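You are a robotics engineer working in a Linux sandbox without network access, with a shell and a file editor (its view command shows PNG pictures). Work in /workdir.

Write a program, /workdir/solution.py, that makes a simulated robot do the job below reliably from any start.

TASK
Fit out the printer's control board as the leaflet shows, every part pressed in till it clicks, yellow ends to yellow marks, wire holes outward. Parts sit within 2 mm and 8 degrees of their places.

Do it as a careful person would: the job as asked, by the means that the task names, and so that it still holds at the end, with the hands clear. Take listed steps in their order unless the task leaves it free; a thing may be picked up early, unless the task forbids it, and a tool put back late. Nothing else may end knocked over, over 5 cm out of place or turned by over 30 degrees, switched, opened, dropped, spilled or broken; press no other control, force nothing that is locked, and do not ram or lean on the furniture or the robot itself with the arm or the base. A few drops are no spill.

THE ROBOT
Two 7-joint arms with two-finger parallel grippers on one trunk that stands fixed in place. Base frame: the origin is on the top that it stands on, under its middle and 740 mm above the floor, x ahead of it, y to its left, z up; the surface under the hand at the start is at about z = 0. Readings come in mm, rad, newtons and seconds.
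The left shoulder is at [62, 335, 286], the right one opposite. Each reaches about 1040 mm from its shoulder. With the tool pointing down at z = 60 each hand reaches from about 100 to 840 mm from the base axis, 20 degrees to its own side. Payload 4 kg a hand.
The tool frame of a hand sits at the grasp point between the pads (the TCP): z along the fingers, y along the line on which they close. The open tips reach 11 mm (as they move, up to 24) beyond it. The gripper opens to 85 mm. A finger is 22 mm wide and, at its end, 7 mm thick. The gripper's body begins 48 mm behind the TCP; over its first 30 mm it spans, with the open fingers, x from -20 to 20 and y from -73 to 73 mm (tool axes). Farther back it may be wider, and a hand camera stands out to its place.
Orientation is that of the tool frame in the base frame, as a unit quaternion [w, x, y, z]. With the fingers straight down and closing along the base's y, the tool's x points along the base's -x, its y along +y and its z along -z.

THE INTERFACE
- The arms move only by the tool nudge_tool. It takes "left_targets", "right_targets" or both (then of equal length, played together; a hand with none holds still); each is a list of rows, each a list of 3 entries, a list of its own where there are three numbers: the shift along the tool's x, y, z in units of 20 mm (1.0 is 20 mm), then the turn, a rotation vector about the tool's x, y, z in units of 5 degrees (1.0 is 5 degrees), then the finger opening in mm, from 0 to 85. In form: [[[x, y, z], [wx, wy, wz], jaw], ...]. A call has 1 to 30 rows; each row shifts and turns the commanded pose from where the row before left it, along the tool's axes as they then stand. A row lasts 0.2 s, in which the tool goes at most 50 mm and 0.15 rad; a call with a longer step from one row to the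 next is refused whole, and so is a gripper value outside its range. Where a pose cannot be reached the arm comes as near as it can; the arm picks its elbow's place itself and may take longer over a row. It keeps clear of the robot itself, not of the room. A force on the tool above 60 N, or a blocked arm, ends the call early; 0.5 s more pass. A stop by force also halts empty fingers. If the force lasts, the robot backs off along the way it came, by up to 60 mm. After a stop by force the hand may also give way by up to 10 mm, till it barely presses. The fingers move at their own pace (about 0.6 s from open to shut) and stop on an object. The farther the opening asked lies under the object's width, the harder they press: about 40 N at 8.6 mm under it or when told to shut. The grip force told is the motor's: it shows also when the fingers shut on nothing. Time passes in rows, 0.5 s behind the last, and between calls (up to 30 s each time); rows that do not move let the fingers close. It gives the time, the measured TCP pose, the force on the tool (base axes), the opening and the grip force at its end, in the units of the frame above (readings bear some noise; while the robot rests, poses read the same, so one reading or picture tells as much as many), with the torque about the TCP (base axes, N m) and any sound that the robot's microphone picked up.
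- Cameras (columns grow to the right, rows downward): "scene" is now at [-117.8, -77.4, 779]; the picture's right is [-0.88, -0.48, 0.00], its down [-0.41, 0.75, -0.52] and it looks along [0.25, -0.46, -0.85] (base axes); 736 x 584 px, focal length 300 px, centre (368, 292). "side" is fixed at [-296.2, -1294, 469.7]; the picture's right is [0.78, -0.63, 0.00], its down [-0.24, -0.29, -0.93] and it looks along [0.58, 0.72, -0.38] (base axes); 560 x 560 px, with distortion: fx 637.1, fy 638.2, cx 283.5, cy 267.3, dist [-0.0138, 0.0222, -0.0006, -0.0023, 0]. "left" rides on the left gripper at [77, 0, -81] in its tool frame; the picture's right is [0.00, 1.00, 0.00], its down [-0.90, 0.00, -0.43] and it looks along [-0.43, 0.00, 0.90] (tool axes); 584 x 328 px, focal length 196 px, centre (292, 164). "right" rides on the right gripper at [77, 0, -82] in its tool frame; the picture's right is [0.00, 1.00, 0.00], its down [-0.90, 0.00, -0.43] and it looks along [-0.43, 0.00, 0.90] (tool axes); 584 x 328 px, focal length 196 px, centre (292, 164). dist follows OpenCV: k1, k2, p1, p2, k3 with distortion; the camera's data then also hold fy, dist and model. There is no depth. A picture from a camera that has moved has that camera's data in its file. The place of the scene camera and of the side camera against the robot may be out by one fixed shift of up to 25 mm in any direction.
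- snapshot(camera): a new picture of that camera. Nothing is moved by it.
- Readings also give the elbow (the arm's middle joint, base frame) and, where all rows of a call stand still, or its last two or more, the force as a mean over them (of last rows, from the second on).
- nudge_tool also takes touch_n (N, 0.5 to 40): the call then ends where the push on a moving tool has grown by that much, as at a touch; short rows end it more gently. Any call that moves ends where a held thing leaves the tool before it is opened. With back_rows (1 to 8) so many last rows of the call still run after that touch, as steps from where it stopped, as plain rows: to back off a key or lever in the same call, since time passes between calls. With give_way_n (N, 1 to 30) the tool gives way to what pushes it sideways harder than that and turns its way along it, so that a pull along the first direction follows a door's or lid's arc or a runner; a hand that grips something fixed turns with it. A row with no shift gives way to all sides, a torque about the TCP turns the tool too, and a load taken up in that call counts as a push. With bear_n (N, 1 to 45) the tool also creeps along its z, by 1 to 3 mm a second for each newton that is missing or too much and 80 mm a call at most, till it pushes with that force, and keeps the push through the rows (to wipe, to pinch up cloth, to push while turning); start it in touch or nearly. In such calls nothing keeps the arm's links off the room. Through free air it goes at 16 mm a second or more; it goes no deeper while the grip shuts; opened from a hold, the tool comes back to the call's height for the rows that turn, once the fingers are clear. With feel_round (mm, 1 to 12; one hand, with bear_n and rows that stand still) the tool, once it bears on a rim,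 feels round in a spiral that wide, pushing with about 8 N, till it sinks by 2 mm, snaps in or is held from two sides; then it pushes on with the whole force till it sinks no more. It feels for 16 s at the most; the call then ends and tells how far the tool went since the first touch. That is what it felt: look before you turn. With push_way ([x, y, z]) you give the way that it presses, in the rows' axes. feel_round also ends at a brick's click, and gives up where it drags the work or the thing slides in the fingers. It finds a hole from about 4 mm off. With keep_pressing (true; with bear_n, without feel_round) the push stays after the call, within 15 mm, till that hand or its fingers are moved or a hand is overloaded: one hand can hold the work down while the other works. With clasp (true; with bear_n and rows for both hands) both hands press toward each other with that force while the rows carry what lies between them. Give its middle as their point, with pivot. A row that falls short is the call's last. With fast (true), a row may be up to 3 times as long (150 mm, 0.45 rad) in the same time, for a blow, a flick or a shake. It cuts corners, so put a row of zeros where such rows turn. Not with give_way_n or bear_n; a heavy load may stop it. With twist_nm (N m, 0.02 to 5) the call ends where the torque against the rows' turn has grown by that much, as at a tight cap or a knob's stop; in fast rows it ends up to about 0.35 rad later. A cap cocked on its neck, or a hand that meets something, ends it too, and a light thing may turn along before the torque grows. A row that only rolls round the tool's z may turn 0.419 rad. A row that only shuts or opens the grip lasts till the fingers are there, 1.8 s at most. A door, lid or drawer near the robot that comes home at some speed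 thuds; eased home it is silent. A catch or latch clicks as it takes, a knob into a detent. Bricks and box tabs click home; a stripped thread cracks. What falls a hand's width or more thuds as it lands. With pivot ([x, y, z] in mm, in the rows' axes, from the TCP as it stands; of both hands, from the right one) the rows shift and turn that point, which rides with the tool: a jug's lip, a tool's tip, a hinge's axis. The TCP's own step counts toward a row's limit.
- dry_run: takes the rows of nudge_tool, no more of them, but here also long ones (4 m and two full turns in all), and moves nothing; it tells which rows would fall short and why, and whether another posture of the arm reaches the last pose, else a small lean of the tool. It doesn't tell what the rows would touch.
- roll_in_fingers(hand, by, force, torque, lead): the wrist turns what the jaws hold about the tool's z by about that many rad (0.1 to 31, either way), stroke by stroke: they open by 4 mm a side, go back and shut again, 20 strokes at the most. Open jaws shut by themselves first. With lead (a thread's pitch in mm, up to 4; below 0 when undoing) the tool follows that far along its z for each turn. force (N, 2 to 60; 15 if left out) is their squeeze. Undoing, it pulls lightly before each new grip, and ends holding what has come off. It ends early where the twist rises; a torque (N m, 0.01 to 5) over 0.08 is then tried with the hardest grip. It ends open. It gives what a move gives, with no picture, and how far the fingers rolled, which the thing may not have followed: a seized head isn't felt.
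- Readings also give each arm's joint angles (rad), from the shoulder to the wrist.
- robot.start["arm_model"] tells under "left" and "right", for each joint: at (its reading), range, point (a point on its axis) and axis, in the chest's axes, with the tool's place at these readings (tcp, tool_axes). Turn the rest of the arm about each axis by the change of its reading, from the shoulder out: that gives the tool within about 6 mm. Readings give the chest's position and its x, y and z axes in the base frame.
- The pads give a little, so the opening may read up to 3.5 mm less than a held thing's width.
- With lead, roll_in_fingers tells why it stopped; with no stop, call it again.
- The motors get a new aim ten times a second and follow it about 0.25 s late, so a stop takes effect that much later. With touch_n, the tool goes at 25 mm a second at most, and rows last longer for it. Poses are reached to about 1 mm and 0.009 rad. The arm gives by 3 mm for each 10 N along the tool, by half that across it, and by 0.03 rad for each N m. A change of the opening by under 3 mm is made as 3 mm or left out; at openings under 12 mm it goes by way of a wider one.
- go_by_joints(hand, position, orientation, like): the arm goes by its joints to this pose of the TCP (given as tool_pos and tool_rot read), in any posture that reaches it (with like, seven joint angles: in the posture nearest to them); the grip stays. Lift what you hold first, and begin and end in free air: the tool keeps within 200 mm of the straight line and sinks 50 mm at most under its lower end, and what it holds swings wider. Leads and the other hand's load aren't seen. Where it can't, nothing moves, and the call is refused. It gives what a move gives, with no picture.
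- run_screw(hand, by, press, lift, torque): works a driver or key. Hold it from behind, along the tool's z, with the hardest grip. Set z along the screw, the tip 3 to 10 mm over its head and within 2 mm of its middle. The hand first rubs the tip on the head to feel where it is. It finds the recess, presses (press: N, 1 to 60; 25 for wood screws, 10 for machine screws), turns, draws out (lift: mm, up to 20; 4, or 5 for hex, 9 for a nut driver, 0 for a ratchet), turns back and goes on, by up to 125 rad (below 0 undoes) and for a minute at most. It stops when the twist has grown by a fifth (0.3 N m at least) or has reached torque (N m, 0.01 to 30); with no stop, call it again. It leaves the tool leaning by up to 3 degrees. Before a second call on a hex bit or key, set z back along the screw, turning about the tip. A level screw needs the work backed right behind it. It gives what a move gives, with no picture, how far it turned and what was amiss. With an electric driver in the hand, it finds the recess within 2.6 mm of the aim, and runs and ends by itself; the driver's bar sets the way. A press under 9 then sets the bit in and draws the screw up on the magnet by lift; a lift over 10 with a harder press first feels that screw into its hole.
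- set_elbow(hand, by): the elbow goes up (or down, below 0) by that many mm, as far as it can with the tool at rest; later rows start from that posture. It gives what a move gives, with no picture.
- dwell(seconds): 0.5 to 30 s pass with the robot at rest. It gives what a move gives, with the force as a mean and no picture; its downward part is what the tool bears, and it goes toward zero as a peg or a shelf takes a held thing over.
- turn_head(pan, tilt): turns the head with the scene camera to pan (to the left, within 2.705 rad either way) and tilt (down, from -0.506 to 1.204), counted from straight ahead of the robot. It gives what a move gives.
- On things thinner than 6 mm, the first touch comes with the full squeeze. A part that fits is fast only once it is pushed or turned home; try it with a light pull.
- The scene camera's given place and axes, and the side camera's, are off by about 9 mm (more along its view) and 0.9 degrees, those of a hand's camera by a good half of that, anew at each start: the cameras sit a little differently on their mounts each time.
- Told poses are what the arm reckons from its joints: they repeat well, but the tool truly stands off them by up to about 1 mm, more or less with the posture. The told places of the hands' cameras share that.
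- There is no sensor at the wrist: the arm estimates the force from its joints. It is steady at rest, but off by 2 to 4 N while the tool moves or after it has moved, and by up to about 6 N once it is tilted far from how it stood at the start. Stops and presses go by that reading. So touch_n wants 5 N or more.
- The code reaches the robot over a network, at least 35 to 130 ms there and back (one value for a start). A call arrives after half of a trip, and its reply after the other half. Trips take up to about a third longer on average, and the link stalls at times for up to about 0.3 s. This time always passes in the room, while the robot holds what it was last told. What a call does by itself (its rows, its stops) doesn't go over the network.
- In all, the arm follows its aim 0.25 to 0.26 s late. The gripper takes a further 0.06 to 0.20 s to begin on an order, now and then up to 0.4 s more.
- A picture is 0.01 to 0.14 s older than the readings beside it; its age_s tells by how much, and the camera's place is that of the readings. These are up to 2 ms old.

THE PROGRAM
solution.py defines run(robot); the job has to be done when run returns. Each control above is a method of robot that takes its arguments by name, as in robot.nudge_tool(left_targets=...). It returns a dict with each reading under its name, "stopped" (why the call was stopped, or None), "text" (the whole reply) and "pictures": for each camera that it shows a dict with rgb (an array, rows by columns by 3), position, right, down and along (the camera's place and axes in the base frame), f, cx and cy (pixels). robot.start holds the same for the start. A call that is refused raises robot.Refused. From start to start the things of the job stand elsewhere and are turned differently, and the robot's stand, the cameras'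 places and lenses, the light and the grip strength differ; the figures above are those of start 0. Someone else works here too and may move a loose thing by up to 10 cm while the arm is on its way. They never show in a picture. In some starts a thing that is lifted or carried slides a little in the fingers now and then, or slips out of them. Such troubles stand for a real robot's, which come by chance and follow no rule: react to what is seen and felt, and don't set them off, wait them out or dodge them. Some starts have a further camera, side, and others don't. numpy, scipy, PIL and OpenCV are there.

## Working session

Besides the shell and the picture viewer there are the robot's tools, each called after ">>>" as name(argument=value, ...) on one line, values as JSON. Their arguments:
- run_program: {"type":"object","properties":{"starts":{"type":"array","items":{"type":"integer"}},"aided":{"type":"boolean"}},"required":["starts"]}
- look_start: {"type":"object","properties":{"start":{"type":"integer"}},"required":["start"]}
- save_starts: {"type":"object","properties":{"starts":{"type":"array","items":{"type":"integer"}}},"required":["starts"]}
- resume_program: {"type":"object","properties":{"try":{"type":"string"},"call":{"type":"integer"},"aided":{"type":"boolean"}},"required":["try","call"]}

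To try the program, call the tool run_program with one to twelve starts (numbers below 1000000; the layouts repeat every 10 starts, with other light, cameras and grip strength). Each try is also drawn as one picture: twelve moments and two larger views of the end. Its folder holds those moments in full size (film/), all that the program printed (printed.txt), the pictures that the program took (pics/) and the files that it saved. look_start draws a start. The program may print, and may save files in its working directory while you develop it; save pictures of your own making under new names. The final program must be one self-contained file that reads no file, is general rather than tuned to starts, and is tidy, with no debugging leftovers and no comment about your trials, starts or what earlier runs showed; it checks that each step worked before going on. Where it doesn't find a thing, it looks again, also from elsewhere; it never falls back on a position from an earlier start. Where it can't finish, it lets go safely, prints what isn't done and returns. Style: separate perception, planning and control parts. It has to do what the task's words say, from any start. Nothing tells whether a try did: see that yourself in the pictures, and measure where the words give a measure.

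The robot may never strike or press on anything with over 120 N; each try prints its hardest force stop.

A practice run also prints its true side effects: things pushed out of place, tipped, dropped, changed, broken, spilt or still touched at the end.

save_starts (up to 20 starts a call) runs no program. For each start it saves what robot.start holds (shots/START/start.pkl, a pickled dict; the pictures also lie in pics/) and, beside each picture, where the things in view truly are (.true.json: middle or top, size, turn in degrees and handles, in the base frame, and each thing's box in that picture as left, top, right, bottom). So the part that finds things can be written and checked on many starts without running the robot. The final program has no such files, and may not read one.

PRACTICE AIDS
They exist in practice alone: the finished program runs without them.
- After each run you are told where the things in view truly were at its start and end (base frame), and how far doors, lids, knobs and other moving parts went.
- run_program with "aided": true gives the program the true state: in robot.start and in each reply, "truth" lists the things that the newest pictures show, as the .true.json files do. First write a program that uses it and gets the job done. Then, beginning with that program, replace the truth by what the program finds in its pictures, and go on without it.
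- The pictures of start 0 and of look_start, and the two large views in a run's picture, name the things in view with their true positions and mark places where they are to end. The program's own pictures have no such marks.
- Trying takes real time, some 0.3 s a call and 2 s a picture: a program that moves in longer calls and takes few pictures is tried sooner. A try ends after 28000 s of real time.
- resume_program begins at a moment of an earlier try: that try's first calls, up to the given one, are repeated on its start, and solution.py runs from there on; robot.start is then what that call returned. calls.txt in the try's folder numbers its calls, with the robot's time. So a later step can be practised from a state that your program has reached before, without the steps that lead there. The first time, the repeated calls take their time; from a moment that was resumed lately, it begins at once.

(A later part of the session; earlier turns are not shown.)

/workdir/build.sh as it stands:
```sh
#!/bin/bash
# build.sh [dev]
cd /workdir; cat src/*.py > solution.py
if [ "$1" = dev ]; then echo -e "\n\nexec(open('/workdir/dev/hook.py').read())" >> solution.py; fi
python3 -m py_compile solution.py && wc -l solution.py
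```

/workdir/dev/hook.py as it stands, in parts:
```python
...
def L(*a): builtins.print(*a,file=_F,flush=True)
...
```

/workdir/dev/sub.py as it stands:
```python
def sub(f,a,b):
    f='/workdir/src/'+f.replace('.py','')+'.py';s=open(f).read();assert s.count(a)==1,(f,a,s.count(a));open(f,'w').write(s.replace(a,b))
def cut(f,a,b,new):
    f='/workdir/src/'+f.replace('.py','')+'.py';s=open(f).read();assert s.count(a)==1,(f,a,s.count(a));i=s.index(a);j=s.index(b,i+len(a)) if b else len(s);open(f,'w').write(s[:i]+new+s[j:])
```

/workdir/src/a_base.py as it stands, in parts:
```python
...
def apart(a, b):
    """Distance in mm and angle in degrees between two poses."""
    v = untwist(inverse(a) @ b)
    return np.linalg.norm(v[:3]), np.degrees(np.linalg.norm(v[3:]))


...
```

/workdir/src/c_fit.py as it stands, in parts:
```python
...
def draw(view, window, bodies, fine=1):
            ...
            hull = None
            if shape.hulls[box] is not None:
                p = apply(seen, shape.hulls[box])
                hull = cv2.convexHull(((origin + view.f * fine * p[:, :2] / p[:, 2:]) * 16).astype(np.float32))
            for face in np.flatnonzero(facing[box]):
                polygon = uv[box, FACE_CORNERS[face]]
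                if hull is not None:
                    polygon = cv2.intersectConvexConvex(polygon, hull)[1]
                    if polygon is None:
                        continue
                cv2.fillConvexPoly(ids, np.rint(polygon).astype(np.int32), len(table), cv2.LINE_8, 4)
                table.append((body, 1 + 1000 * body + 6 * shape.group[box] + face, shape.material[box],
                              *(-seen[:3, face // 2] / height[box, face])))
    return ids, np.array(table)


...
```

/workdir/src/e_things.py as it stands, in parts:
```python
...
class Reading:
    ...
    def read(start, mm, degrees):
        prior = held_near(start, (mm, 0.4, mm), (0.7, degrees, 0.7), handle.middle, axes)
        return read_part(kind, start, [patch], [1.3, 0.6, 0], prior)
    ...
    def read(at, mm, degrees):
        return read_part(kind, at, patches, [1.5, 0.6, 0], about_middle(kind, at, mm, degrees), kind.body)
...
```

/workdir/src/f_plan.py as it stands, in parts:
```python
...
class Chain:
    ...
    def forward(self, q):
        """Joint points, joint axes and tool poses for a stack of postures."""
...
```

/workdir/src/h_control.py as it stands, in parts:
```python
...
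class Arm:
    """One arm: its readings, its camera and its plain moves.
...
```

```bash
cd /workdir && cat > /tmp/e.py <<'EOF'
exec(open('/workdir/dev/sub.py').read())
sub('c_fit','if polygon is None:','if polygon is None or not np.isfinite(polygon).all():')
EOF
python3 /tmp/e.py && cat >> dev/extra_base.py <<'EOF'
_he=Arm.hold_elbow_up
def _h(s,height):
    z=s.chain.forward(s.joints)[0][0,3,2];t=s.tool;_he(s,height);L(f'    ELBOW plan {height:.0f} was {z:.0f} now {s.chain.forward(s.joints)[0][0,3,2]:.0f} tool {apart(t,s.tool)[0]:.1f}')
Arm.hold_elbow_up=_h
EOF
cp dev/extra_base.py dev/extra.py; ./build.sh dev; df -h /workdir | tail -1
```

```text
3474 solution.py
/dev/vda        252G   12G   71G  14% /
```

>>> run_program(starts=[50,51,52,53,54,55,56,57,58,69,60,79], aided=true)

```text
start 50: the program ran to its end; ended at 1906 s after 1063 calls; force stops 0; side effects: none; picture: runs/033_start50/film.png
truly, at the start (base frame, mm): stepper driver middle [417.0, -192.0, 7.0], turned 49.0 degrees; stepper driver middle [424.0, -365.0, 7.0], turned 24.0 degrees; stepper driver middle [408.0, -408.0, 11.0], turned 83.0 degrees; stepper driver middle [322.0, -328.0, 11.0], turned 50.0 degrees; extruder driver middle [333.0, -113.0, 7.0], turned -85.0 degrees; blade fuse middle [375.0, -690.0, 3.0], turned 108.0 degrees; blade fuse middle [358.0, -499.0, 3.0], turned -17.0 degrees; blade fuse middle [181.0, -902.0, 3.0], turned -89.0 degrees; wide terminal block middle [367.0, -305.0, 7.0], turned -101.0 degrees; wide terminal block middle [89.0, -889.0, 7.0], turned 110.0 degrees; narrow terminal block middle [114.0, -608.0, 6.0], turned 147.0 degrees; narrow terminal block middle [346.0, -608.0, 6.0], turned 30.0 degrees; plug-in relay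 middle [92.0, -133.0, 8.0], turned -164.0 degrees; radio module middle [45.0, -510.0, 8.0], turned 140.0 degrees; fan bridge middle [383.0, -822.0, 16.0], turned -95.0 degrees; thing middle [555.0, -20.0, 83.0], turned 90.0 degrees
truly, at the end (base frame, mm): stepper driver middle [281.0, -510.0, 40.0], turned -90.0 degrees; stepper driver middle [281.0, -420.0, 40.0], turned -91.0 degrees; stepper driver middle [281.0, -450.0, 40.0], turned -90.0 degrees; stepper driver middle [281.0, -480.0, 40.0], turned -89.0 degrees; extruder driver middle [281.0, -540.0, 40.0], turned -90.0 degrees; blade fuse middle [241.0, -402.0, 38.0], turned -90.0 degrees; blade fuse middle [241.0, -426.0, 38.0], turned -90.0 degrees; blade fuse middle [241.0, -450.0, 38.0], turned -90.0 degrees; wide terminal block middle [197.0, -414.0, 39.0], turned -91.0 degrees; wide terminal block middle [197.0, -458.0, 39.0], turned -90.0 degrees; narrow terminal block middle [197.0, -542.0, 39.0], turned -90.0 degrees; narrow terminal block middle [197.0, -502.0, 39.0], turned -90.0 degrees; plug-in relay middle [239.0, -510.0, 39.0], turned -90.0 degrees; radio module middle [241.0, -550.0, 36.0], turned -90.0 degrees; fan bridge middle [281.0, -480.0, 46.0], turned -90.0 degrees; parts holder middle [220.0, -720.0, 7.0], turned -90.0 degrees
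All parts are fitted.
real 2 troubles 2292s cpu 299s sim 1906s views 216 calls 1063 mem 398

start 51: the program ran to its end; ended at 1807 s after 1018 calls; force stops 0; side effects: none; picture: runs/033_start51/film.png
truly, at the start (base frame, mm): stepper driver middle [218.0, -186.0, 7.0], turned -101.0 degrees; stepper driver middle [55.0, -91.0, 7.0], turned 119.0 degrees; stepper driver middle [431.0, -814.0, 11.0], turned -129.0 degrees; stepper driver middle [19.0, -624.0, 11.0], turned -20.0 degrees; extruder driver middle [345.0, -246.0, 7.0], turned 77.0 degrees; blade fuse middle [342.0, -751.0, 3.0], turned -54.0 degrees; blade fuse middle [256.0, -383.0, 3.0], turned 179.0 degrees; blade fuse middle [261.0, -810.0, 3.0], turned -93.0 degrees; wide terminal block middle [32.0, -414.0, 7.0], turned 93.0 degrees; wide terminal block middle [112.0, -662.0, 7.0], turned -99.0 degrees; narrow terminal block middle [5.0, -539.0, 6.0], turned 94.0 degrees; narrow terminal block middle [366.0, -820.0, 6.0], turned 19.0 degrees; plug-in relay middle [349.0, -496.0, 8.0], turned -48.0 degrees; radio module middle [46.0, -569.0, 8.0], turned 148.0 degrees; fan bridge middle [328.0, -625.0, 16.0], turned -87.0 degrees; thing middle [505.0, -70.0, 83.0], turned 90.0 degrees
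truly, at the end (base frame, mm): stepper driver middle [231.0, -470.0, 40.0], turned -90.0 degrees; stepper driver middle [231.0, -500.0, 40.0], turned -90.0 degrees; stepper driver middle [231.0, -530.0, 40.0], turned -89.0 degrees; stepper driver middle [231.0, -560.0, 40.0], turned -89.0 degrees; extruder driver middle [231.0, -590.0, 40.0], turned -90.0 degrees; blade fuse middle [191.0, -452.0, 38.0], turned -90.0 degrees; blade fuse middle [191.0, -476.0, 38.0], turned -90.0 degrees; blade fuse middle [191.0, -500.0, 38.0], turned -90.0 degrees; wide terminal block middle [147.0, -508.0, 39.0], turned -90.0 degrees; wide terminal block middle [147.0, -464.0, 39.0], turned -89.0 degrees; narrow terminal block middle [147.0, -592.0, 39.0], turned -90.0 degrees; narrow terminal block middle [147.0, -552.0, 39.0], turned -90.0 degrees; plug-in relay middle [189.0, -560.0, 39.0], turned -89.0 degrees; radio module middle [191.0, -600.0, 36.0], turned -90.0 degrees; fan bridge middle [231.0, -530.0, 46.0], turned 90.0 degrees; parts holder middle [170.0, -770.0, 7.0], turned -90.0 degrees
All parts are fitted.
real 1 troubles 2210s cpu 293s sim 1807s views 203 calls 1018 mem 424

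start 52: the program ran to its end; ended at 2289 s after 1266 calls; force stops 0; side effects: none; picture: runs/033_start52/film.png
truly, at the start (base frame, mm): stepper driver middle [373.0, -98.0, 7.0], turned 26.0 degrees; stepper driver middle [372.0, -69.0, 7.0], turned -14.0 degrees; stepper driver middle [130.0, -297.0, 11.0], turned -73.0 degrees; stepper driver middle [345.0, -282.0, 11.0], turned -130.0 degrees; extruder driver middle [126.0, 142.0, 7.0], turned 161.0 degrees; blade fuse middle [148.0, -395.0, 3.0], turned 29.0 degrees; blade fuse middle [127.0, -42.0, 3.0], turned -173.0 degrees; blade fuse middle [96.0, -395.0, 3.0], turned 143.0 degrees; wide terminal block middle [98.0, -122.0, 7.0], turned 68.0 degrees; wide terminal block middle [450.0, -563.0, 7.0], turned -34.0 degrees; narrow terminal block middle [389.0, -181.0, 6.0], turned 104.0 degrees; narrow terminal block middle [355.0, -655.0, 6.0], turned 152.0 degrees; plug-in relay middle [133.0, -190.0, 8.0], turned 79.0 degrees; radio module middle [160.0, -656.0, 8.0], turned 46.0 degrees; fan bridge middle [333.0, -499.0, 20.0], turned -90.0 degrees; leaflet middle [555.0, -187.0, 133.0], turned -100.0 degrees
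truly, at the end (base frame, mm): stepper driver middle [281.0, -310.0, 40.0], turned -90.0 degrees; stepper driver middle [281.0, -220.0, 40.0], turned -90.0 degrees; stepper driver middle [281.0, -250.0, 40.0], turned -90.0 degrees; stepper driver middle [281.0, -280.0, 40.0], turned -90.0 degrees; extruder driver middle [281.0, -340.0, 40.0], turned -90.0 degrees; blade fuse middle [241.0, -202.0, 38.0], turned 90.0 degrees; blade fuse middle [241.0, -226.0, 38.0], turned 90.0 degrees; blade fuse middle [241.0, -250.0, 38.0], turned 90.0 degrees; wide terminal block middle [197.0, -214.0, 39.0], turned -90.0 degrees; wide terminal block middle [197.0, -258.0, 39.0], turned -90.0 degrees; narrow terminal block middle [197.0, -302.0, 39.0], turned -91.0 degrees; narrow terminal block middle [197.0, -342.0, 39.0], turned -90.0 degrees; plug-in relay middle [239.0, -310.0, 39.0], turned 91.0 degrees; radio module middle [241.0, -350.0, 36.0], turned -90.0 degrees; fan bridge middle [281.0, -280.0, 46.0], turned 90.0 degrees; fan duct middle [305.0, 770.0, 7.0], turned -90.0 degrees
solution.py:510: RuntimeWarning: invalid value encountered in cast
  cv2.fillConvexPoly(ids, np.rint(polygon).astype(np.int32), len(table), cv2.LINE_8, 4)
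All parts are fitted.
real 3 troubles 2637s cpu 336s sim 2289s views 253 calls 1266 mem 378

start 53: the program ran to its end; ended at 3382 s after 1762 calls; force stops 0; side effects: none; picture: runs/033_start53/film.png
truly, at the start (base frame, mm): stepper driver middle [65.0, -97.0, 7.0], turned 60.0 degrees; stepper driver middle [399.0, -196.0, 7.0], turned 65.0 degrees; stepper driver middle [349.0, -132.0, 11.0], turned 84.0 degrees; stepper driver middle [78.0, -144.0, 11.0], turned 159.0 degrees; extruder driver middle [100.0, 106.0, 7.0], turned -18.0 degrees; blade fuse middle [361.0, -349.0, 3.0], turned 127.0 degrees; blade fuse middle [337.0, -35.0, 3.0], turned 133.0 degrees; blade fuse middle [75.0, -422.0, 3.0], turned -148.0 degrees; wide terminal block middle [222.0, -58.0, 10.0], turned 151.0 degrees; wide terminal block middle [299.0, -343.0, 7.0], turned -35.0 degrees; narrow terminal block middle [387.0, 7.0, 6.0], turned -88.0 degrees; narrow terminal block middle [354.0, -287.0, 6.0], turned -6.0 degrees; plug-in relay middle [106.0, -208.0, 8.0], turned 90.0 degrees; radio module middle [62.0, -198.0, 8.0], turned -70.0 degrees; fan bridge middle [319.0, -482.0, 16.0], turned 89.0 degrees; leaflet middle [538.0, -89.0, 133.0], turned -85.0 degrees
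truly, at the end (base frame, mm): stepper driver middle [281.0, -210.0, 40.0], turned -90.0 degrees; stepper driver middle [281.0, -150.0, 40.0], turned -90.0 degrees; stepper driver middle [281.0, -120.0, 40.0], turned -90.0 degrees; stepper driver middle [281.0, -180.0, 40.0], turned -90.0 degrees; extruder driver middle [281.0, -240.0, 40.0], turned -89.0 degrees; blade fuse middle [241.0, -102.0, 38.0], turned 90.0 degrees; blade fuse middle [241.0, -126.0, 38.0], turned 90.0 degrees; blade fuse middle [241.0, -150.0, 38.0], turned 90.0 degrees; wide terminal block middle [222.0, -58.0, 10.0], turned 151.0 degrees; wide terminal block middle [299.0, -343.0, 7.0], turned -35.0 degrees; narrow terminal block middle [387.0, 7.0, 6.0], turned -88.0 degrees; narrow terminal block middle [354.0, -287.0, 6.0], turned -6.0 degrees; plug-in relay middle [216.0, -16.0, 21.0], turned -93.0 degrees; radio module middle [62.0, -198.0, 8.0], turned -70.0 degrees; fan bridge middle [319.0, -482.0, 16.0], turned 89.0 degrees; new fan middle [205.0, 600.0, 8.0], turned -82.0 degrees
solution.py:510: RuntimeWarning: invalid value encountered in cast
  cv2.fillConvexPoly(ids, np.rint(polygon).astype(np.int32), len(table), cv2.LINE_8, 4)
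Not fitted: RELAY (relay), RADIO (radio module), FAN (narrow terminal block), HOT END (narrow terminal block), BED (wide terminal block), POWER (wide terminal block), FANS (fan bridge)
Traceback (most recent call last):
  File "<string>", line 88, in run
  File "solution.py", line 3467, in run
    job.work()
    ~~~~~~~~^^
  File "solution.py", line 3382, in work
    self._next_move(seat)
    ~~~~~~~~~~~~~~~^^^^^^
  File "<string>", line 16, in _n
RuntimeError: time limit

real 5 troubles 3340s cpu 396s sim 3382s views 445 calls 1762 mem 348

start 54: the program ran to its end; ended at 1885 s after 1009 calls; force stops 0; side effects: none; picture: runs/033_start54/film.png
truly, at the start (base frame, mm): stepper driver middle [185.0, -63.0, 13.0], turned 71.0 degrees; stepper driver middle [289.0, 10.0, 7.0], turned 148.0 degrees; stepper driver middle [81.0, -32.0, 11.0], turned 149.0 degrees; stepper driver middle [316.0, -261.0, 15.0], turned 115.0 degrees; extruder driver middle [312.0, 124.0, 7.0], turned -70.0 degrees; blade fuse middle [351.0, -561.0, 3.0], turned -81.0 degrees; blade fuse middle [373.0, 135.0, 3.0], turned -115.0 degrees; blade fuse middle [220.0, -543.0, 3.0], turned -169.0 degrees; wide terminal block middle [360.0, -193.0, 7.0], turned -138.0 degrees; wide terminal block middle [171.0, -570.0, 7.0], turned 66.0 degrees; narrow terminal block middle [321.0, 200.0, 6.0], turned 174.0 degrees; narrow terminal block middle [362.0, -291.0, 6.0], turned 155.0 degrees; plug-in relay middle [103.0, 136.0, 8.0], turned -55.0 degrees; radio module middle [140.0, -112.0, 8.0], turned -90.0 degrees; fan bridge middle [360.0, -428.0, 16.0], turned 75.0 degrees; thing middle [524.0, -620.0, 83.0], turned 90.0 degrees
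truly, at the end (base frame, mm): stepper driver middle [281.0, -150.0, 40.0], turned -90.0 degrees; stepper driver middle [281.0, -180.0, 40.0], turned -90.0 degrees; stepper driver middle [281.0, -120.0, 40.0], turned -90.0 degrees; stepper driver middle [281.0, -210.0, 40.0], turned -90.0 degrees; extruder driver middle [281.0, -240.0, 40.0], turned -90.0 degrees; blade fuse middle [241.0, -102.0, 38.0], turned 90.0 degrees; blade fuse middle [241.0, -126.0, 38.0], turned 90.0 degrees; blade fuse middle [241.0, -150.0, 38.0], turned 90.0 degrees; wide terminal block middle [197.0, -114.0, 39.0], turned -90.0 degrees; wide terminal block middle [197.0, -158.0, 39.0], turned -90.0 degrees; narrow terminal block middle [197.0, -202.0, 39.0], turned -90.0 degrees; narrow terminal block middle [197.0, -242.0, 39.0], turned -90.0 degrees; plug-in relay middle [239.0, -210.0, 39.0], turned 90.0 degrees; radio module middle [241.0, -250.0, 37.0], turned -89.0 degrees; fan bridge middle [281.0, -180.0, 46.0], turned 90.0 degrees; fan duct middle [305.0, 870.0, 7.0], turned -90.0 degrees
All parts are fitted.
real 1 troubles 2379s cpu 351s sim 1885s views 198 calls 1009 mem 482

start 55: the program ran to its end; ended at 1990 s after 1073 calls; force stops 0; side effects: none; picture: runs/033_start55/film.png
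truly, at the start (base frame, mm): stepper driver middle [88.0, -97.0, 7.0], turned -170.0 degrees; stepper driver middle [141.0, -421.0, 15.0], turned 41.0 degrees; stepper driver middle [63.0, -581.0, 11.0], turned 127.0 degrees; stepper driver middle [39.0, -777.0, 11.0], turned -99.0 degrees; extruder driver middle [-13.0, -227.0, 7.0], turned 139.0 degrees; blade fuse middle [277.0, -384.0, 3.0], turned 17.0 degrees; blade fuse middle [27.0, -169.0, 3.0], turned 122.0 degrees; blade fuse middle [29.0, -821.0, 3.0], turned 142.0 degrees; wide terminal block middle [306.0, -585.0, 7.0], turned -86.0 degrees; wide terminal block middle [75.0, -702.0, 7.0], turned -127.0 degrees; narrow terminal block middle [-16.0, -365.0, 6.0], turned -20.0 degrees; narrow terminal block middle [269.0, -791.0, 6.0], turned 111.0 degrees; plug-in relay middle [320.0, -397.0, 8.0], turned 175.0 degrees; radio module middle [57.0, -513.0, 8.0], turned -116.0 degrees; fan bridge middle [320.0, -797.0, 16.0], turned 90.0 degrees; thing middle [505.0, -70.0, 83.0], turned 90.0 degrees
truly, at the end (base frame, mm): stepper driver middle [231.0, -470.0, 40.0], turned -90.0 degrees; stepper driver middle [231.0, -530.0, 40.0], turned -91.0 degrees; stepper driver middle [231.0, -560.0, 40.0], turned -90.0 degrees; stepper driver middle [231.0, -500.0, 40.0], turned -89.0 degrees; extruder driver middle [231.0, -590.0, 40.0], turned -90.0 degrees; blade fuse middle [191.0, -452.0, 38.0], turned -90.0 degrees; blade fuse middle [191.0, -476.0, 38.0], turned -90.0 degrees; blade fuse middle [191.0, -500.0, 38.0], turned -90.0 degrees; wide terminal block middle [147.0, -464.0, 39.0], turned -90.0 degrees; wide terminal block middle [147.0, -508.0, 39.0], turned -90.0 degrees; narrow terminal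 block middle [147.0, -592.0, 39.0], turned -90.0 degrees; narrow terminal block middle [147.0, -552.0, 39.0], turned -90.0 degrees; plug-in relay middle [189.0, -560.0, 39.0], turned -90.0 degrees; radio module middle [191.0, -600.0, 36.0], turned -90.0 degrees; fan bridge middle [231.0, -530.0, 46.0], turned 90.0 degrees; parts holder middle [170.0, -770.0, 7.0], turned -90.0 degrees
All parts are fitted.
real 1 troubles 2403s cpu 284s sim 1990s views 217 calls 1073 mem 382

start 56: the program ran to its end; ended at 2585 s after 1319 calls; force stops 0; side effects: none; picture: runs/033_start56/film.png
truly, at the start (base frame, mm): stepper driver middle [239.0, -309.0, 7.0], turned 153.0 degrees; stepper driver middle [54.0, -410.0, 7.0], turned 51.0 degrees; stepper driver middle [52.0, -470.0, 11.0], turned 41.0 degrees; stepper driver middle [346.0, -506.0, 11.0], turned -74.0 degrees; extruder driver middle [272.0, -255.0, 7.0], turned -98.0 degrees; blade fuse middle [64.0, -521.0, 3.0], turned 17.0 degrees; blade fuse middle [306.0, -630.0, 3.0], turned 50.0 degrees; blade fuse middle [203.0, -652.0, 6.0], turned -70.0 degrees; wide terminal block middle [299.0, -418.0, 7.0], turned 137.0 degrees; wide terminal block middle [41.0, -746.0, 7.0], turned -100.0 degrees; narrow terminal block middle [4.0, -570.0, 6.0], turned -2.0 degrees; narrow terminal block middle [19.0, -667.0, 6.0], turned -91.0 degrees; plug-in relay middle [279.0, -490.0, 8.0], turned -84.0 degrees; radio module middle [270.0, -584.0, 12.0], turned 165.0 degrees; fan bridge middle [320.0, -752.0, 16.0], turned -85.0 degrees; parts holder middle [170.0, -770.0, 7.0], turned -90.0 degrees
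truly, at the end (base frame, mm): stepper driver middle [231.0, -530.0, 40.0], turned -90.0 degrees; stepper driver middle [231.0, -470.0, 40.0], turned -91.0 degrees; stepper driver middle [231.0, -560.0, 40.0], turned -90.0 degrees; stepper driver middle [231.0, -500.0, 40.0], turned -91.0 degrees; extruder driver middle [231.0, -590.0, 40.0], turned -90.0 degrees; blade fuse middle [192.0, -452.0, 38.0], turned -90.0 degrees; blade fuse middle [191.0, -476.0, 38.0], turned -90.0 degrees; blade fuse middle [192.0, -500.0, 38.0], turned -90.0 degrees; wide terminal block middle [147.0, -464.0, 39.0], turned -91.0 degrees; wide terminal block middle [147.0, -508.0, 39.0], turned -91.0 degrees; narrow terminal block middle [147.0, -592.0, 39.0], turned -90.0 degrees; narrow terminal block middle [147.0, -552.0, 39.0], turned -90.0 degrees; plug-in relay middle [189.0, -560.0, 39.0], turned -91.0 degrees; radio module middle [191.0, -600.0, 37.0], turned -91.0 degrees; fan bridge middle [231.0, -530.0, 46.0], turned 90.0 degrees; parts holder middle [170.0, -770.0, 7.0], turned -90.0 degrees
All parts are fitted.
real 1 troubles 2859s cpu 407s sim 2585s views 279 calls 1319 mem 376

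start 57: the program ran to its end; ended at 1958 s after 1028 calls; force stops 0; side effects: none; picture: runs/033_start57/film.png
truly, at the start (base frame, mm): stepper driver middle [106.0, 161.0, 7.0], turned -85.0 degrees; stepper driver middle [398.0, 41.0, 7.0], turned 85.0 degrees; stepper driver middle [326.0, -113.0, 11.0], turned 131.0 degrees; stepper driver middle [439.0, -415.0, 11.0], turned -122.0 degrees; extruder driver middle [109.0, 2.0, 7.0], turned 119.0 degrees; blade fuse middle [299.0, -465.0, 3.0], turned 92.0 degrees; blade fuse middle [147.0, -167.0, 3.0], turned -135.0 degrees; blade fuse middle [375.0, -451.0, 3.0], turned 93.0 degrees; wide terminal block middle [395.0, -123.0, 7.0], turned -136.0 degrees; wide terminal block middle [105.0, -210.0, 7.0], turned 154.0 degrees; narrow terminal block middle [329.0, 102.0, 6.0], turned -55.0 degrees; narrow terminal block middle [355.0, -174.0, 6.0], turned -107.0 degrees; plug-in relay middle [93.0, 45.0, 8.0], turned -19.0 degrees; radio module middle [389.0, -334.0, 8.0], turned -31.0 degrees; fan bridge middle [43.0, -482.0, 16.0], turned -93.0 degrees; thing middle [525.0, -620.0, 83.0], turned 90.0 degrees
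truly, at the end (base frame, mm): stepper driver middle [281.0, -150.0, 40.0], turned -91.0 degrees; stepper driver middle [281.0, -180.0, 40.0], turned -89.0 degrees; stepper driver middle [281.0, -120.0, 40.0], turned -91.0 degrees; stepper driver middle [281.0, -210.0, 40.0], turned -90.0 degrees; extruder driver middle [281.0, -240.0, 40.0], turned -90.0 degrees; blade fuse middle [241.0, -102.0, 38.0], turned 90.0 degrees; blade fuse middle [241.0, -126.0, 38.0], turned 90.0 degrees; blade fuse middle [241.0, -150.0, 38.0], turned 90.0 degrees; wide terminal block middle [197.0, -114.0, 39.0], turned -90.0 degrees; wide terminal block middle [197.0, -158.0, 39.0], turned -90.0 degrees; narrow terminal block middle [197.0, -202.0, 39.0], turned -90.0 degrees; narrow terminal block middle [197.0, -242.0, 39.0], turned -89.0 degrees; plug-in relay middle [239.0, -210.0, 39.0], turned 88.0 degrees; radio module middle [241.0, -250.0, 36.0], turned -90.0 degrees; fan bridge middle [281.0, -180.0, 46.0], turned 90.0 degrees; fan duct middle [305.0, 871.0, 7.0], turned -90.0 degrees
All parts are fitted.
real 1 troubles 2253s cpu 296s sim 1958s views 205 calls 1028 mem 398

start 58: the program ran to its end; ended at 2192 s after 1115 calls; force stops 0; side effects: none; picture: runs/033_start58/film.png
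truly, at the start (base frame, mm): stepper driver middle [355.0, -41.0, 7.0], turned 164.0 degrees; stepper driver middle [134.0, -71.0, 7.0], turned 16.0 degrees; stepper driver middle [207.0, -310.0, 11.0], turned -170.0 degrees; stepper driver middle [117.0, -147.0, 11.0], turned -22.0 degrees; extruder driver middle [112.0, -222.0, 7.0], turned -85.0 degrees; blade fuse middle [380.0, -485.0, 3.0], turned 90.0 degrees; blade fuse middle [303.0, -69.0, 11.0], turned 176.0 degrees; blade fuse middle [350.0, -167.0, 3.0], turned 79.0 degrees; wide terminal block middle [405.0, -190.0, 7.0], turned -110.0 degrees; wide terminal block middle [396.0, -340.0, 7.0], turned -104.0 degrees; narrow terminal block middle [129.0, -265.0, 6.0], turned -10.0 degrees; plug-in relay middle [131.0, 171.0, 8.0], turned 29.0 degrees; radio module middle [337.0, -287.0, 8.0], turned 90.0 degrees; fan bridge middle [307.0, -430.0, 20.0], turned -85.0 degrees; leaflet middle [549.0, -237.0, 133.0], turned -89.0 degrees; parts holder middle [220.0, -420.0, 7.0], turned -90.0 degrees
truly, at the end (base frame, mm): stepper driver middle [281.0, -180.0, 40.0], turned -90.0 degrees; stepper driver middle [281.0, -210.0, 40.0], turned -89.0 degrees; stepper driver middle [281.0, -150.0, 40.0], turned -90.0 degrees; stepper driver middle [281.0, -120.0, 40.0], turned -91.0 degrees; extruder driver middle [281.0, -240.0, 40.0], turned -91.0 degrees; blade fuse middle [241.0, -102.0, 38.0], turned 90.0 degrees; blade fuse middle [241.0, -126.0, 38.0], turned 90.0 degrees; blade fuse middle [241.0, -150.0, 38.0], turned 90.0 degrees; wide terminal block middle [197.0, -158.0, 39.0], turned -90.0 degrees; wide terminal block middle [197.0, -114.0, 39.0], turned -90.0 degrees; narrow terminal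 block middle [197.0, -242.0, 39.0], turned -89.0 degrees; narrow terminal block middle [197.0, -202.0, 39.0], turned -90.0 degrees; plug-in relay middle [239.0, -210.0, 39.0], turned -89.0 degrees; radio module middle [241.0, -250.0, 36.0], turned -90.0 degrees; fan bridge middle [281.0, -180.0, 46.0], turned 90.0 degrees; new fan middle [205.0, 600.0, 8.0], turned -82.0 degrees
All parts are fitted.
real 1 troubles 2440s cpu 308s sim 2192s views 204 calls 1115 mem 385

start 69: the program ran to its end; ended at 2192 s after 1152 calls; force stops 0; side effects: none; picture: runs/033_start69/film.png
truly, at the start (base frame, mm): stepper driver middle [336.0, -83.0, 7.0], turned -161.0 degrees; stepper driver middle [62.0, -26.0, 7.0], turned -135.0 degrees; stepper driver middle [395.0, -118.0, 11.0], turned 44.0 degrees; stepper driver middle [329.0, -255.0, 11.0], turned -117.0 degrees; extruder driver middle [151.0, -114.0, 7.0], turned 76.0 degrees; blade fuse middle [251.0, -604.0, 3.0], turned -84.0 degrees; blade fuse middle [347.0, 13.0, 3.0], turned 165.0 degrees; blade fuse middle [44.0, -252.0, 3.0], turned -162.0 degrees; wide terminal block middle [334.0, 141.0, 7.0], turned -4.0 degrees; wide terminal block middle [385.0, -252.0, 7.0], turned 122.0 degrees; narrow terminal block middle [306.0, 75.0, 6.0], turned 87.0 degrees; narrow terminal block middle [358.0, -185.0, 6.0], turned 154.0 degrees; plug-in relay middle [141.0, 207.0, 8.0], turned 74.0 degrees; radio module middle [243.0, -350.0, 16.0], turned 89.0 degrees; fan bridge middle [371.0, -547.0, 16.0], turned -72.0 degrees; leaflet middle [541.0, -163.0, 133.0], turned -94.0 degrees
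truly, at the end (base frame, mm): stepper driver middle [281.0, -210.0, 40.0], turned -90.0 degrees; stepper driver middle [281.0, -150.0, 40.0], turned -91.0 degrees; stepper driver middle [281.0, -120.0, 40.0], turned -91.0 degrees; stepper driver middle [281.0, -180.0, 40.0], turned -90.0 degrees; extruder driver middle [281.0, -240.0, 40.0], turned -90.0 degrees; blade fuse middle [241.0, -102.0, 38.0], turned 90.0 degrees; blade fuse middle [241.0, -126.0, 38.0], turned 90.0 degrees; blade fuse middle [241.0, -150.0, 38.0], turned 90.0 degrees; wide terminal block middle [197.0, -158.0, 39.0], turned -90.0 degrees; wide terminal block middle [197.0, -114.0, 39.0], turned -90.0 degrees; narrow terminal block middle [197.0, -202.0, 39.0], turned -90.0 degrees; narrow terminal block middle [197.0, -242.0, 39.0], turned -89.0 degrees; plug-in relay middle [239.0, -210.0, 39.0], turned 90.0 degrees; radio module middle [241.0, -250.0, 37.0], turned -89.0 degrees; fan bridge middle [281.0, -180.0, 46.0], turned 90.0 degrees
All parts are fitted.
real 2 troubles 2723s cpu 364s sim 2192s views 221 calls 1152 mem 404

start 60: the program ran to its end; ended at 2238 s after 1261 calls; force stops 1, the hardest at 60 N; side effects: none; picture: runs/033_start60/film.png
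truly, at the start (base frame, mm): stepper driver middle [417.0, -192.0, 7.0], turned 49.0 degrees; stepper driver middle [424.0, -365.0, 7.0], turned 24.0 degrees; stepper driver middle [408.0, -408.0, 11.0], turned 83.0 degrees; stepper driver middle [322.0, -328.0, 11.0], turned 50.0 degrees; extruder driver middle [333.0, -113.0, 7.0], turned -85.0 degrees; blade fuse middle [375.0, -690.0, 3.0], turned 108.0 degrees; blade fuse middle [358.0, -498.0, 3.0], turned -17.0 degrees; blade fuse middle [182.0, -902.0, 3.0], turned -89.0 degrees; wide terminal block middle [367.0, -305.0, 7.0], turned -101.0 degrees; wide terminal block middle [89.0, -889.0, 7.0], turned 110.0 degrees; narrow terminal block middle [114.0, -608.0, 6.0], turned 147.0 degrees; narrow terminal block middle [347.0, -608.0, 6.0], turned 30.0 degrees; plug-in relay middle [92.0, -133.0, 8.0], turned -164.0 degrees; radio module middle [46.0, -510.0, 8.0], turned 140.0 degrees; fan bridge middle [383.0, -822.0, 16.0], turned -95.0 degrees; thing middle [555.0, -20.0, 83.0], turned 90.0 degrees
truly, at the end (base frame, mm): stepper driver middle [281.0, -510.0, 40.0], turned -90.0 degrees; stepper driver middle [281.0, -420.0, 40.0], turned -91.0 degrees; stepper driver middle [281.0, -450.0, 40.0], turned -90.0 degrees; stepper driver middle [281.0, -480.0, 40.0], turned -90.0 degrees; extruder driver middle [281.0, -540.0, 40.0], turned -90.0 degrees; blade fuse middle [241.0, -402.0, 38.0], turned -90.0 degrees; blade fuse middle [241.0, -426.0, 38.0], turned -90.0 degrees; blade fuse middle [241.0, -450.0, 38.0], turned -90.0 degrees; wide terminal block middle [197.0, -414.0, 39.0], turned -90.0 degrees; wide terminal block middle [197.0, -458.0, 39.0], turned -90.0 degrees; narrow terminal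 block middle [197.0, -502.0, 39.0], turned -90.0 degrees; narrow terminal block middle [197.0, -542.0, 39.0], turned -90.0 degrees; plug-in relay middle [239.0, -510.0, 39.0], turned -90.0 degrees; radio module middle [241.0, -550.0, 37.0], turned -91.0 degrees; fan bridge middle [281.0, -480.0, 46.0], turned -90.0 degrees; parts holder middle [220.0, -720.0, 7.0], turned -90.0 degrees
All parts are fitted.
real 8 troubles 2743s cpu 353s sim 2238s views 266 calls 1261 mem 384

start 79: the program ran to its end; ended at 2235 s after 1138 calls; force stops 0; side effects: none; picture: runs/033_start79/film.png
truly, at the start (base frame, mm): stepper driver middle [336.0, -83.0, 7.0], turned -161.0 degrees; stepper driver middle [62.0, -26.0, 7.0], turned -135.0 degrees; stepper driver middle [395.0, -118.0, 11.0], turned 44.0 degrees; stepper driver middle [329.0, -255.0, 11.0], turned -117.0 degrees; extruder driver middle [151.0, -114.0, 7.0], turned 76.0 degrees; blade fuse middle [251.0, -604.0, 3.0], turned -84.0 degrees; blade fuse middle [347.0, 13.0, 3.0], turned 165.0 degrees; blade fuse middle [44.0, -252.0, 3.0], turned -162.0 degrees; wide terminal block middle [334.0, 141.0, 7.0], turned -4.0 degrees; wide terminal block middle [385.0, -252.0, 7.0], turned 122.0 degrees; narrow terminal block middle [306.0, 75.0, 6.0], turned 87.0 degrees; narrow terminal block middle [358.0, -185.0, 6.0], turned 154.0 degrees; plug-in relay middle [141.0, 207.0, 8.0], turned 74.0 degrees; radio module middle [243.0, -350.0, 16.0], turned 89.0 degrees; fan bridge middle [371.0, -547.0, 16.0], turned -72.0 degrees; thing middle [554.0, 280.0, 83.0], turned 90.0 degrees
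truly, at the end (base frame, mm): stepper driver middle [281.0, -150.0, 40.0], turned -90.0 degrees; stepper driver middle [281.0, -120.0, 40.0], turned -90.0 degrees; stepper driver middle [281.0, -180.0, 41.0], turned -90.0 degrees; stepper driver middle [281.0, -210.0, 40.0], turned -91.0 degrees; extruder driver middle [281.0, -240.0, 40.0], turned -90.0 degrees; blade fuse middle [241.0, -126.0, 38.0], turned 90.0 degrees; blade fuse middle [241.0, -150.0, 38.0], turned 90.0 degrees; wide terminal block middle [197.0, -114.0, 39.0], turned -90.0 degrees; wide terminal block middle [197.0, -158.0, 39.0], turned -89.0 degrees; narrow terminal block middle [197.0, -202.0, 39.0], turned -90.0 degrees; narrow terminal block middle [197.0, -242.0, 39.0], turned -90.0 degrees; plug-in relay middle [239.0, -210.0, 39.0], turned 91.0 degrees; radio module middle [241.0, -250.0, 36.0], turned -90.0 degrees; fan bridge middle [281.0, -180.0, 46.0], turned -90.0 degrees; fan duct middle [305.0, 871.0, 7.0], turned -90.0 degrees; broken fan middle [305.0, 600.0, 8.0], turned -102.0 degrees
All parts are fitted.
real 1 troubles 2754s cpu 375s sim 2235s views 221 calls 1138 mem 420
```

```bash
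cd /workdir; grep -n '!!!' runs/033_start*/log.txt | grep -v "All parts\|real " | cut -c1-200; grep -c "CARRY False" runs/033*/log.txt; grep -l "hardest press of base" runs/033*/log.txt; grep -h ELBOW runs/033*/log.txt | awk '{d=$3-$5; n++; if (d>45) {k++; print}} END{print n,k}' | tail -50
```

```text
runs/033_start50/log.txt:961:!!! RADIO: the radio module did not click in
runs/033_start50/log.txt:1033:!!! RADIO: the radio module did not click in
runs/033_start51/log.txt:355:!!! Z1: the stepper driver did not click in
runs/033_start52/log.txt:150:!!! E: the extruder driver did not click in
runs/033_start52/log.txt:281:!!! Z2: the right hand lost its part
runs/033_start52/log.txt:1066:!!! RELAY: the relay did not click in
runs/033_start53/log.txt:469:!!! X: the right hand lost its part
runs/033_start53/log.txt:566:!!! X: the right hand lost its part
runs/033_start53/log.txt:1042:!!! RELAY: the right hand lost its part
runs/033_start53/log.txt:2102:!!! RELAY: the fingers closed beside the unread part
runs/033_start53/log.txt:2108:!!! Not fitted: RELAY (relay), RADIO (radio module), FAN (narrow terminal block), HOT END (narrow terminal block), BED (wide terminal block), POWER (wide terminal block),
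runs/033_start53/log.txt:2109:!!! Traceback (most recent call last):
runs/033_start54/log.txt:189:!!! Z2: the stepper driver no longer lies as it was seen
runs/033_start55/log.txt:305:!!! Z1: the right hand found no way to [ 210. -530.   89.]
runs/033_start56/log.txt:1054:!!! RELAY: the relay did not click in
runs/033_start57/log.txt:735:!!! 15A: the fingers did not close rightly on the 15 A fuse
runs/033_start58/log.txt:1074:!!! RADIO: the radio module did not click in
runs/033_start60/log.txt:109:!!! X: the fingers did not close rightly on the stepper driver
runs/033_start60/log.txt:446:!!! Z2: the right hand lost its part
runs/033_start60/log.txt:577:!!! Z2: the right hand lost its part
runs/033_start60/log.txt:715:!!! E: the right hand lost its part
runs/033_start60/log.txt:1143:!!! RADIO: the radio module no longer lies as it was seen
runs/033_start60/log.txt:1209:!!! RADIO: the radio module did not click in
runs/033_start60/log.txt:1261:!!! RADIO: the right hand lost its part
runs/033_start60/log.txt:1580:!!! FAN: the right hand lost its part
runs/033_start69/log.txt:110:!!! E: the extruder driver no longer lies as it was seen
runs/033_start69/log.txt:354:!!! Z1: the right hand lost its part
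runs/033_start79/log.txt:480:!!! Y: the right hand lost its part
runs/033_start50/log.txt:0
runs/033_start51/log.txt:0
runs/033_start52/log.txt:0
runs/033_start53/log.txt:0
runs/033_start54/log.txt:0
runs/033_start55/log.txt:1
runs/033_start56/log.txt:0
runs/033_start57/log.txt:0
runs/033_start58/log.txt:0
runs/033_start60/log.txt:0
runs/033_start69/log.txt:1
runs/033_start79/log.txt:2
    ELBOW plan 617 was 468 now 538 tool 0.3
    ELBOW plan 587 was 468 now 547 tool 1.0
    ELBOW plan 640 was 577 now 635 tool 0.1
    ELBOW plan 561 was 511 now 558 tool 0.2
    ELBOW plan 602 was 550 now 597 tool 0.1
    ELBOW plan 591 was 544 now 585 tool 0.3
    ELBOW plan 654 was 578 now 648 tool 1.1
    ELBOW plan 591 was 509 now 585 tool 0.7
    ELBOW plan 502 was 434 now 501 tool 0.6
    ELBOW plan 558 was 484 now 556 tool 0.4
    ELBOW plan 519 was 446 now 514 tool 0.2
    ELBOW plan 497 was 425 now 496 tool 0.1
    ELBOW plan 530 was 451 now 526 tool 0.2
    ELBOW plan 473 was 409 now 470 tool 0.4
    ELBOW plan 600 was 530 now 595 tool 0.4
    ELBOW plan 612 was 561 now 609 tool 0.3
    ELBOW plan 659 was 609 now 645 tool 0.4
    ELBOW plan 675 was 628 now 641 tool 0.8
    ELBOW plan 501 was 437 now 499 tool 0.2
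    ELBOW plan 633 was 582 now 627 tool 0.5
    ELBOW plan 443 was 386 now 440 tool 0.3
    ELBOW plan 602 was 532 now 597 tool 0.5
    ELBOW plan 463 was 393 now 470 tool 0.4
    ELBOW plan 381 was 320 now 380 tool 1.1
    ELBOW plan 632 was 544 now 628 tool 0.4
    ELBOW plan 468 was 357 now 471 tool 0.1
    ELBOW plan 534 was 403 now 529 tool 0.4
    ELBOW plan 481 was 433 now 477 tool 0.7
    ELBOW plan 605 was 546 now 601 tool 1.1
    ELBOW plan 593 was 537 now 587 tool 0.4
    ELBOW plan 574 was 520 now 570 tool 1.2
    ELBOW plan 439 was 354 now 436 tool 1.0
    ELBOW plan 682 was 629 now 679 tool 0.5
    ELBOW plan 645 was 590 now 644 tool 1.1
    ELBOW plan 548 was 491 now 547 tool 0.4
    ELBOW plan 524 was 474 now 523 tool 0.7
    ELBOW plan 546 was 495 now 541 tool 1.2
    ELBOW plan 633 was 493 now 625 tool 0.5
    ELBOW plan 564 was 508 now 560 tool 1.2
    ELBOW plan 451 was 320 now 452 tool 0.2
    ELBOW plan 486 was 401 now 482 tool 0.4
    ELBOW plan 595 was 506 now 594 tool 0.7
    ELBOW plan 636 was 575 now 629 tool 0.3
    ELBOW plan 637 was 577 now 632 tool 0.2
    ELBOW plan 610 was 551 now 608 tool 0.2
    ELBOW plan 568 was 506 now 563 tool 0.8
    ELBOW plan 622 was 562 now 619 tool 0.5
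    ELBOW plan 659 was 570 now 656 tool 0.9
    ELBOW plan 628 was 536 now 623 tool 0.3
1002 90
```

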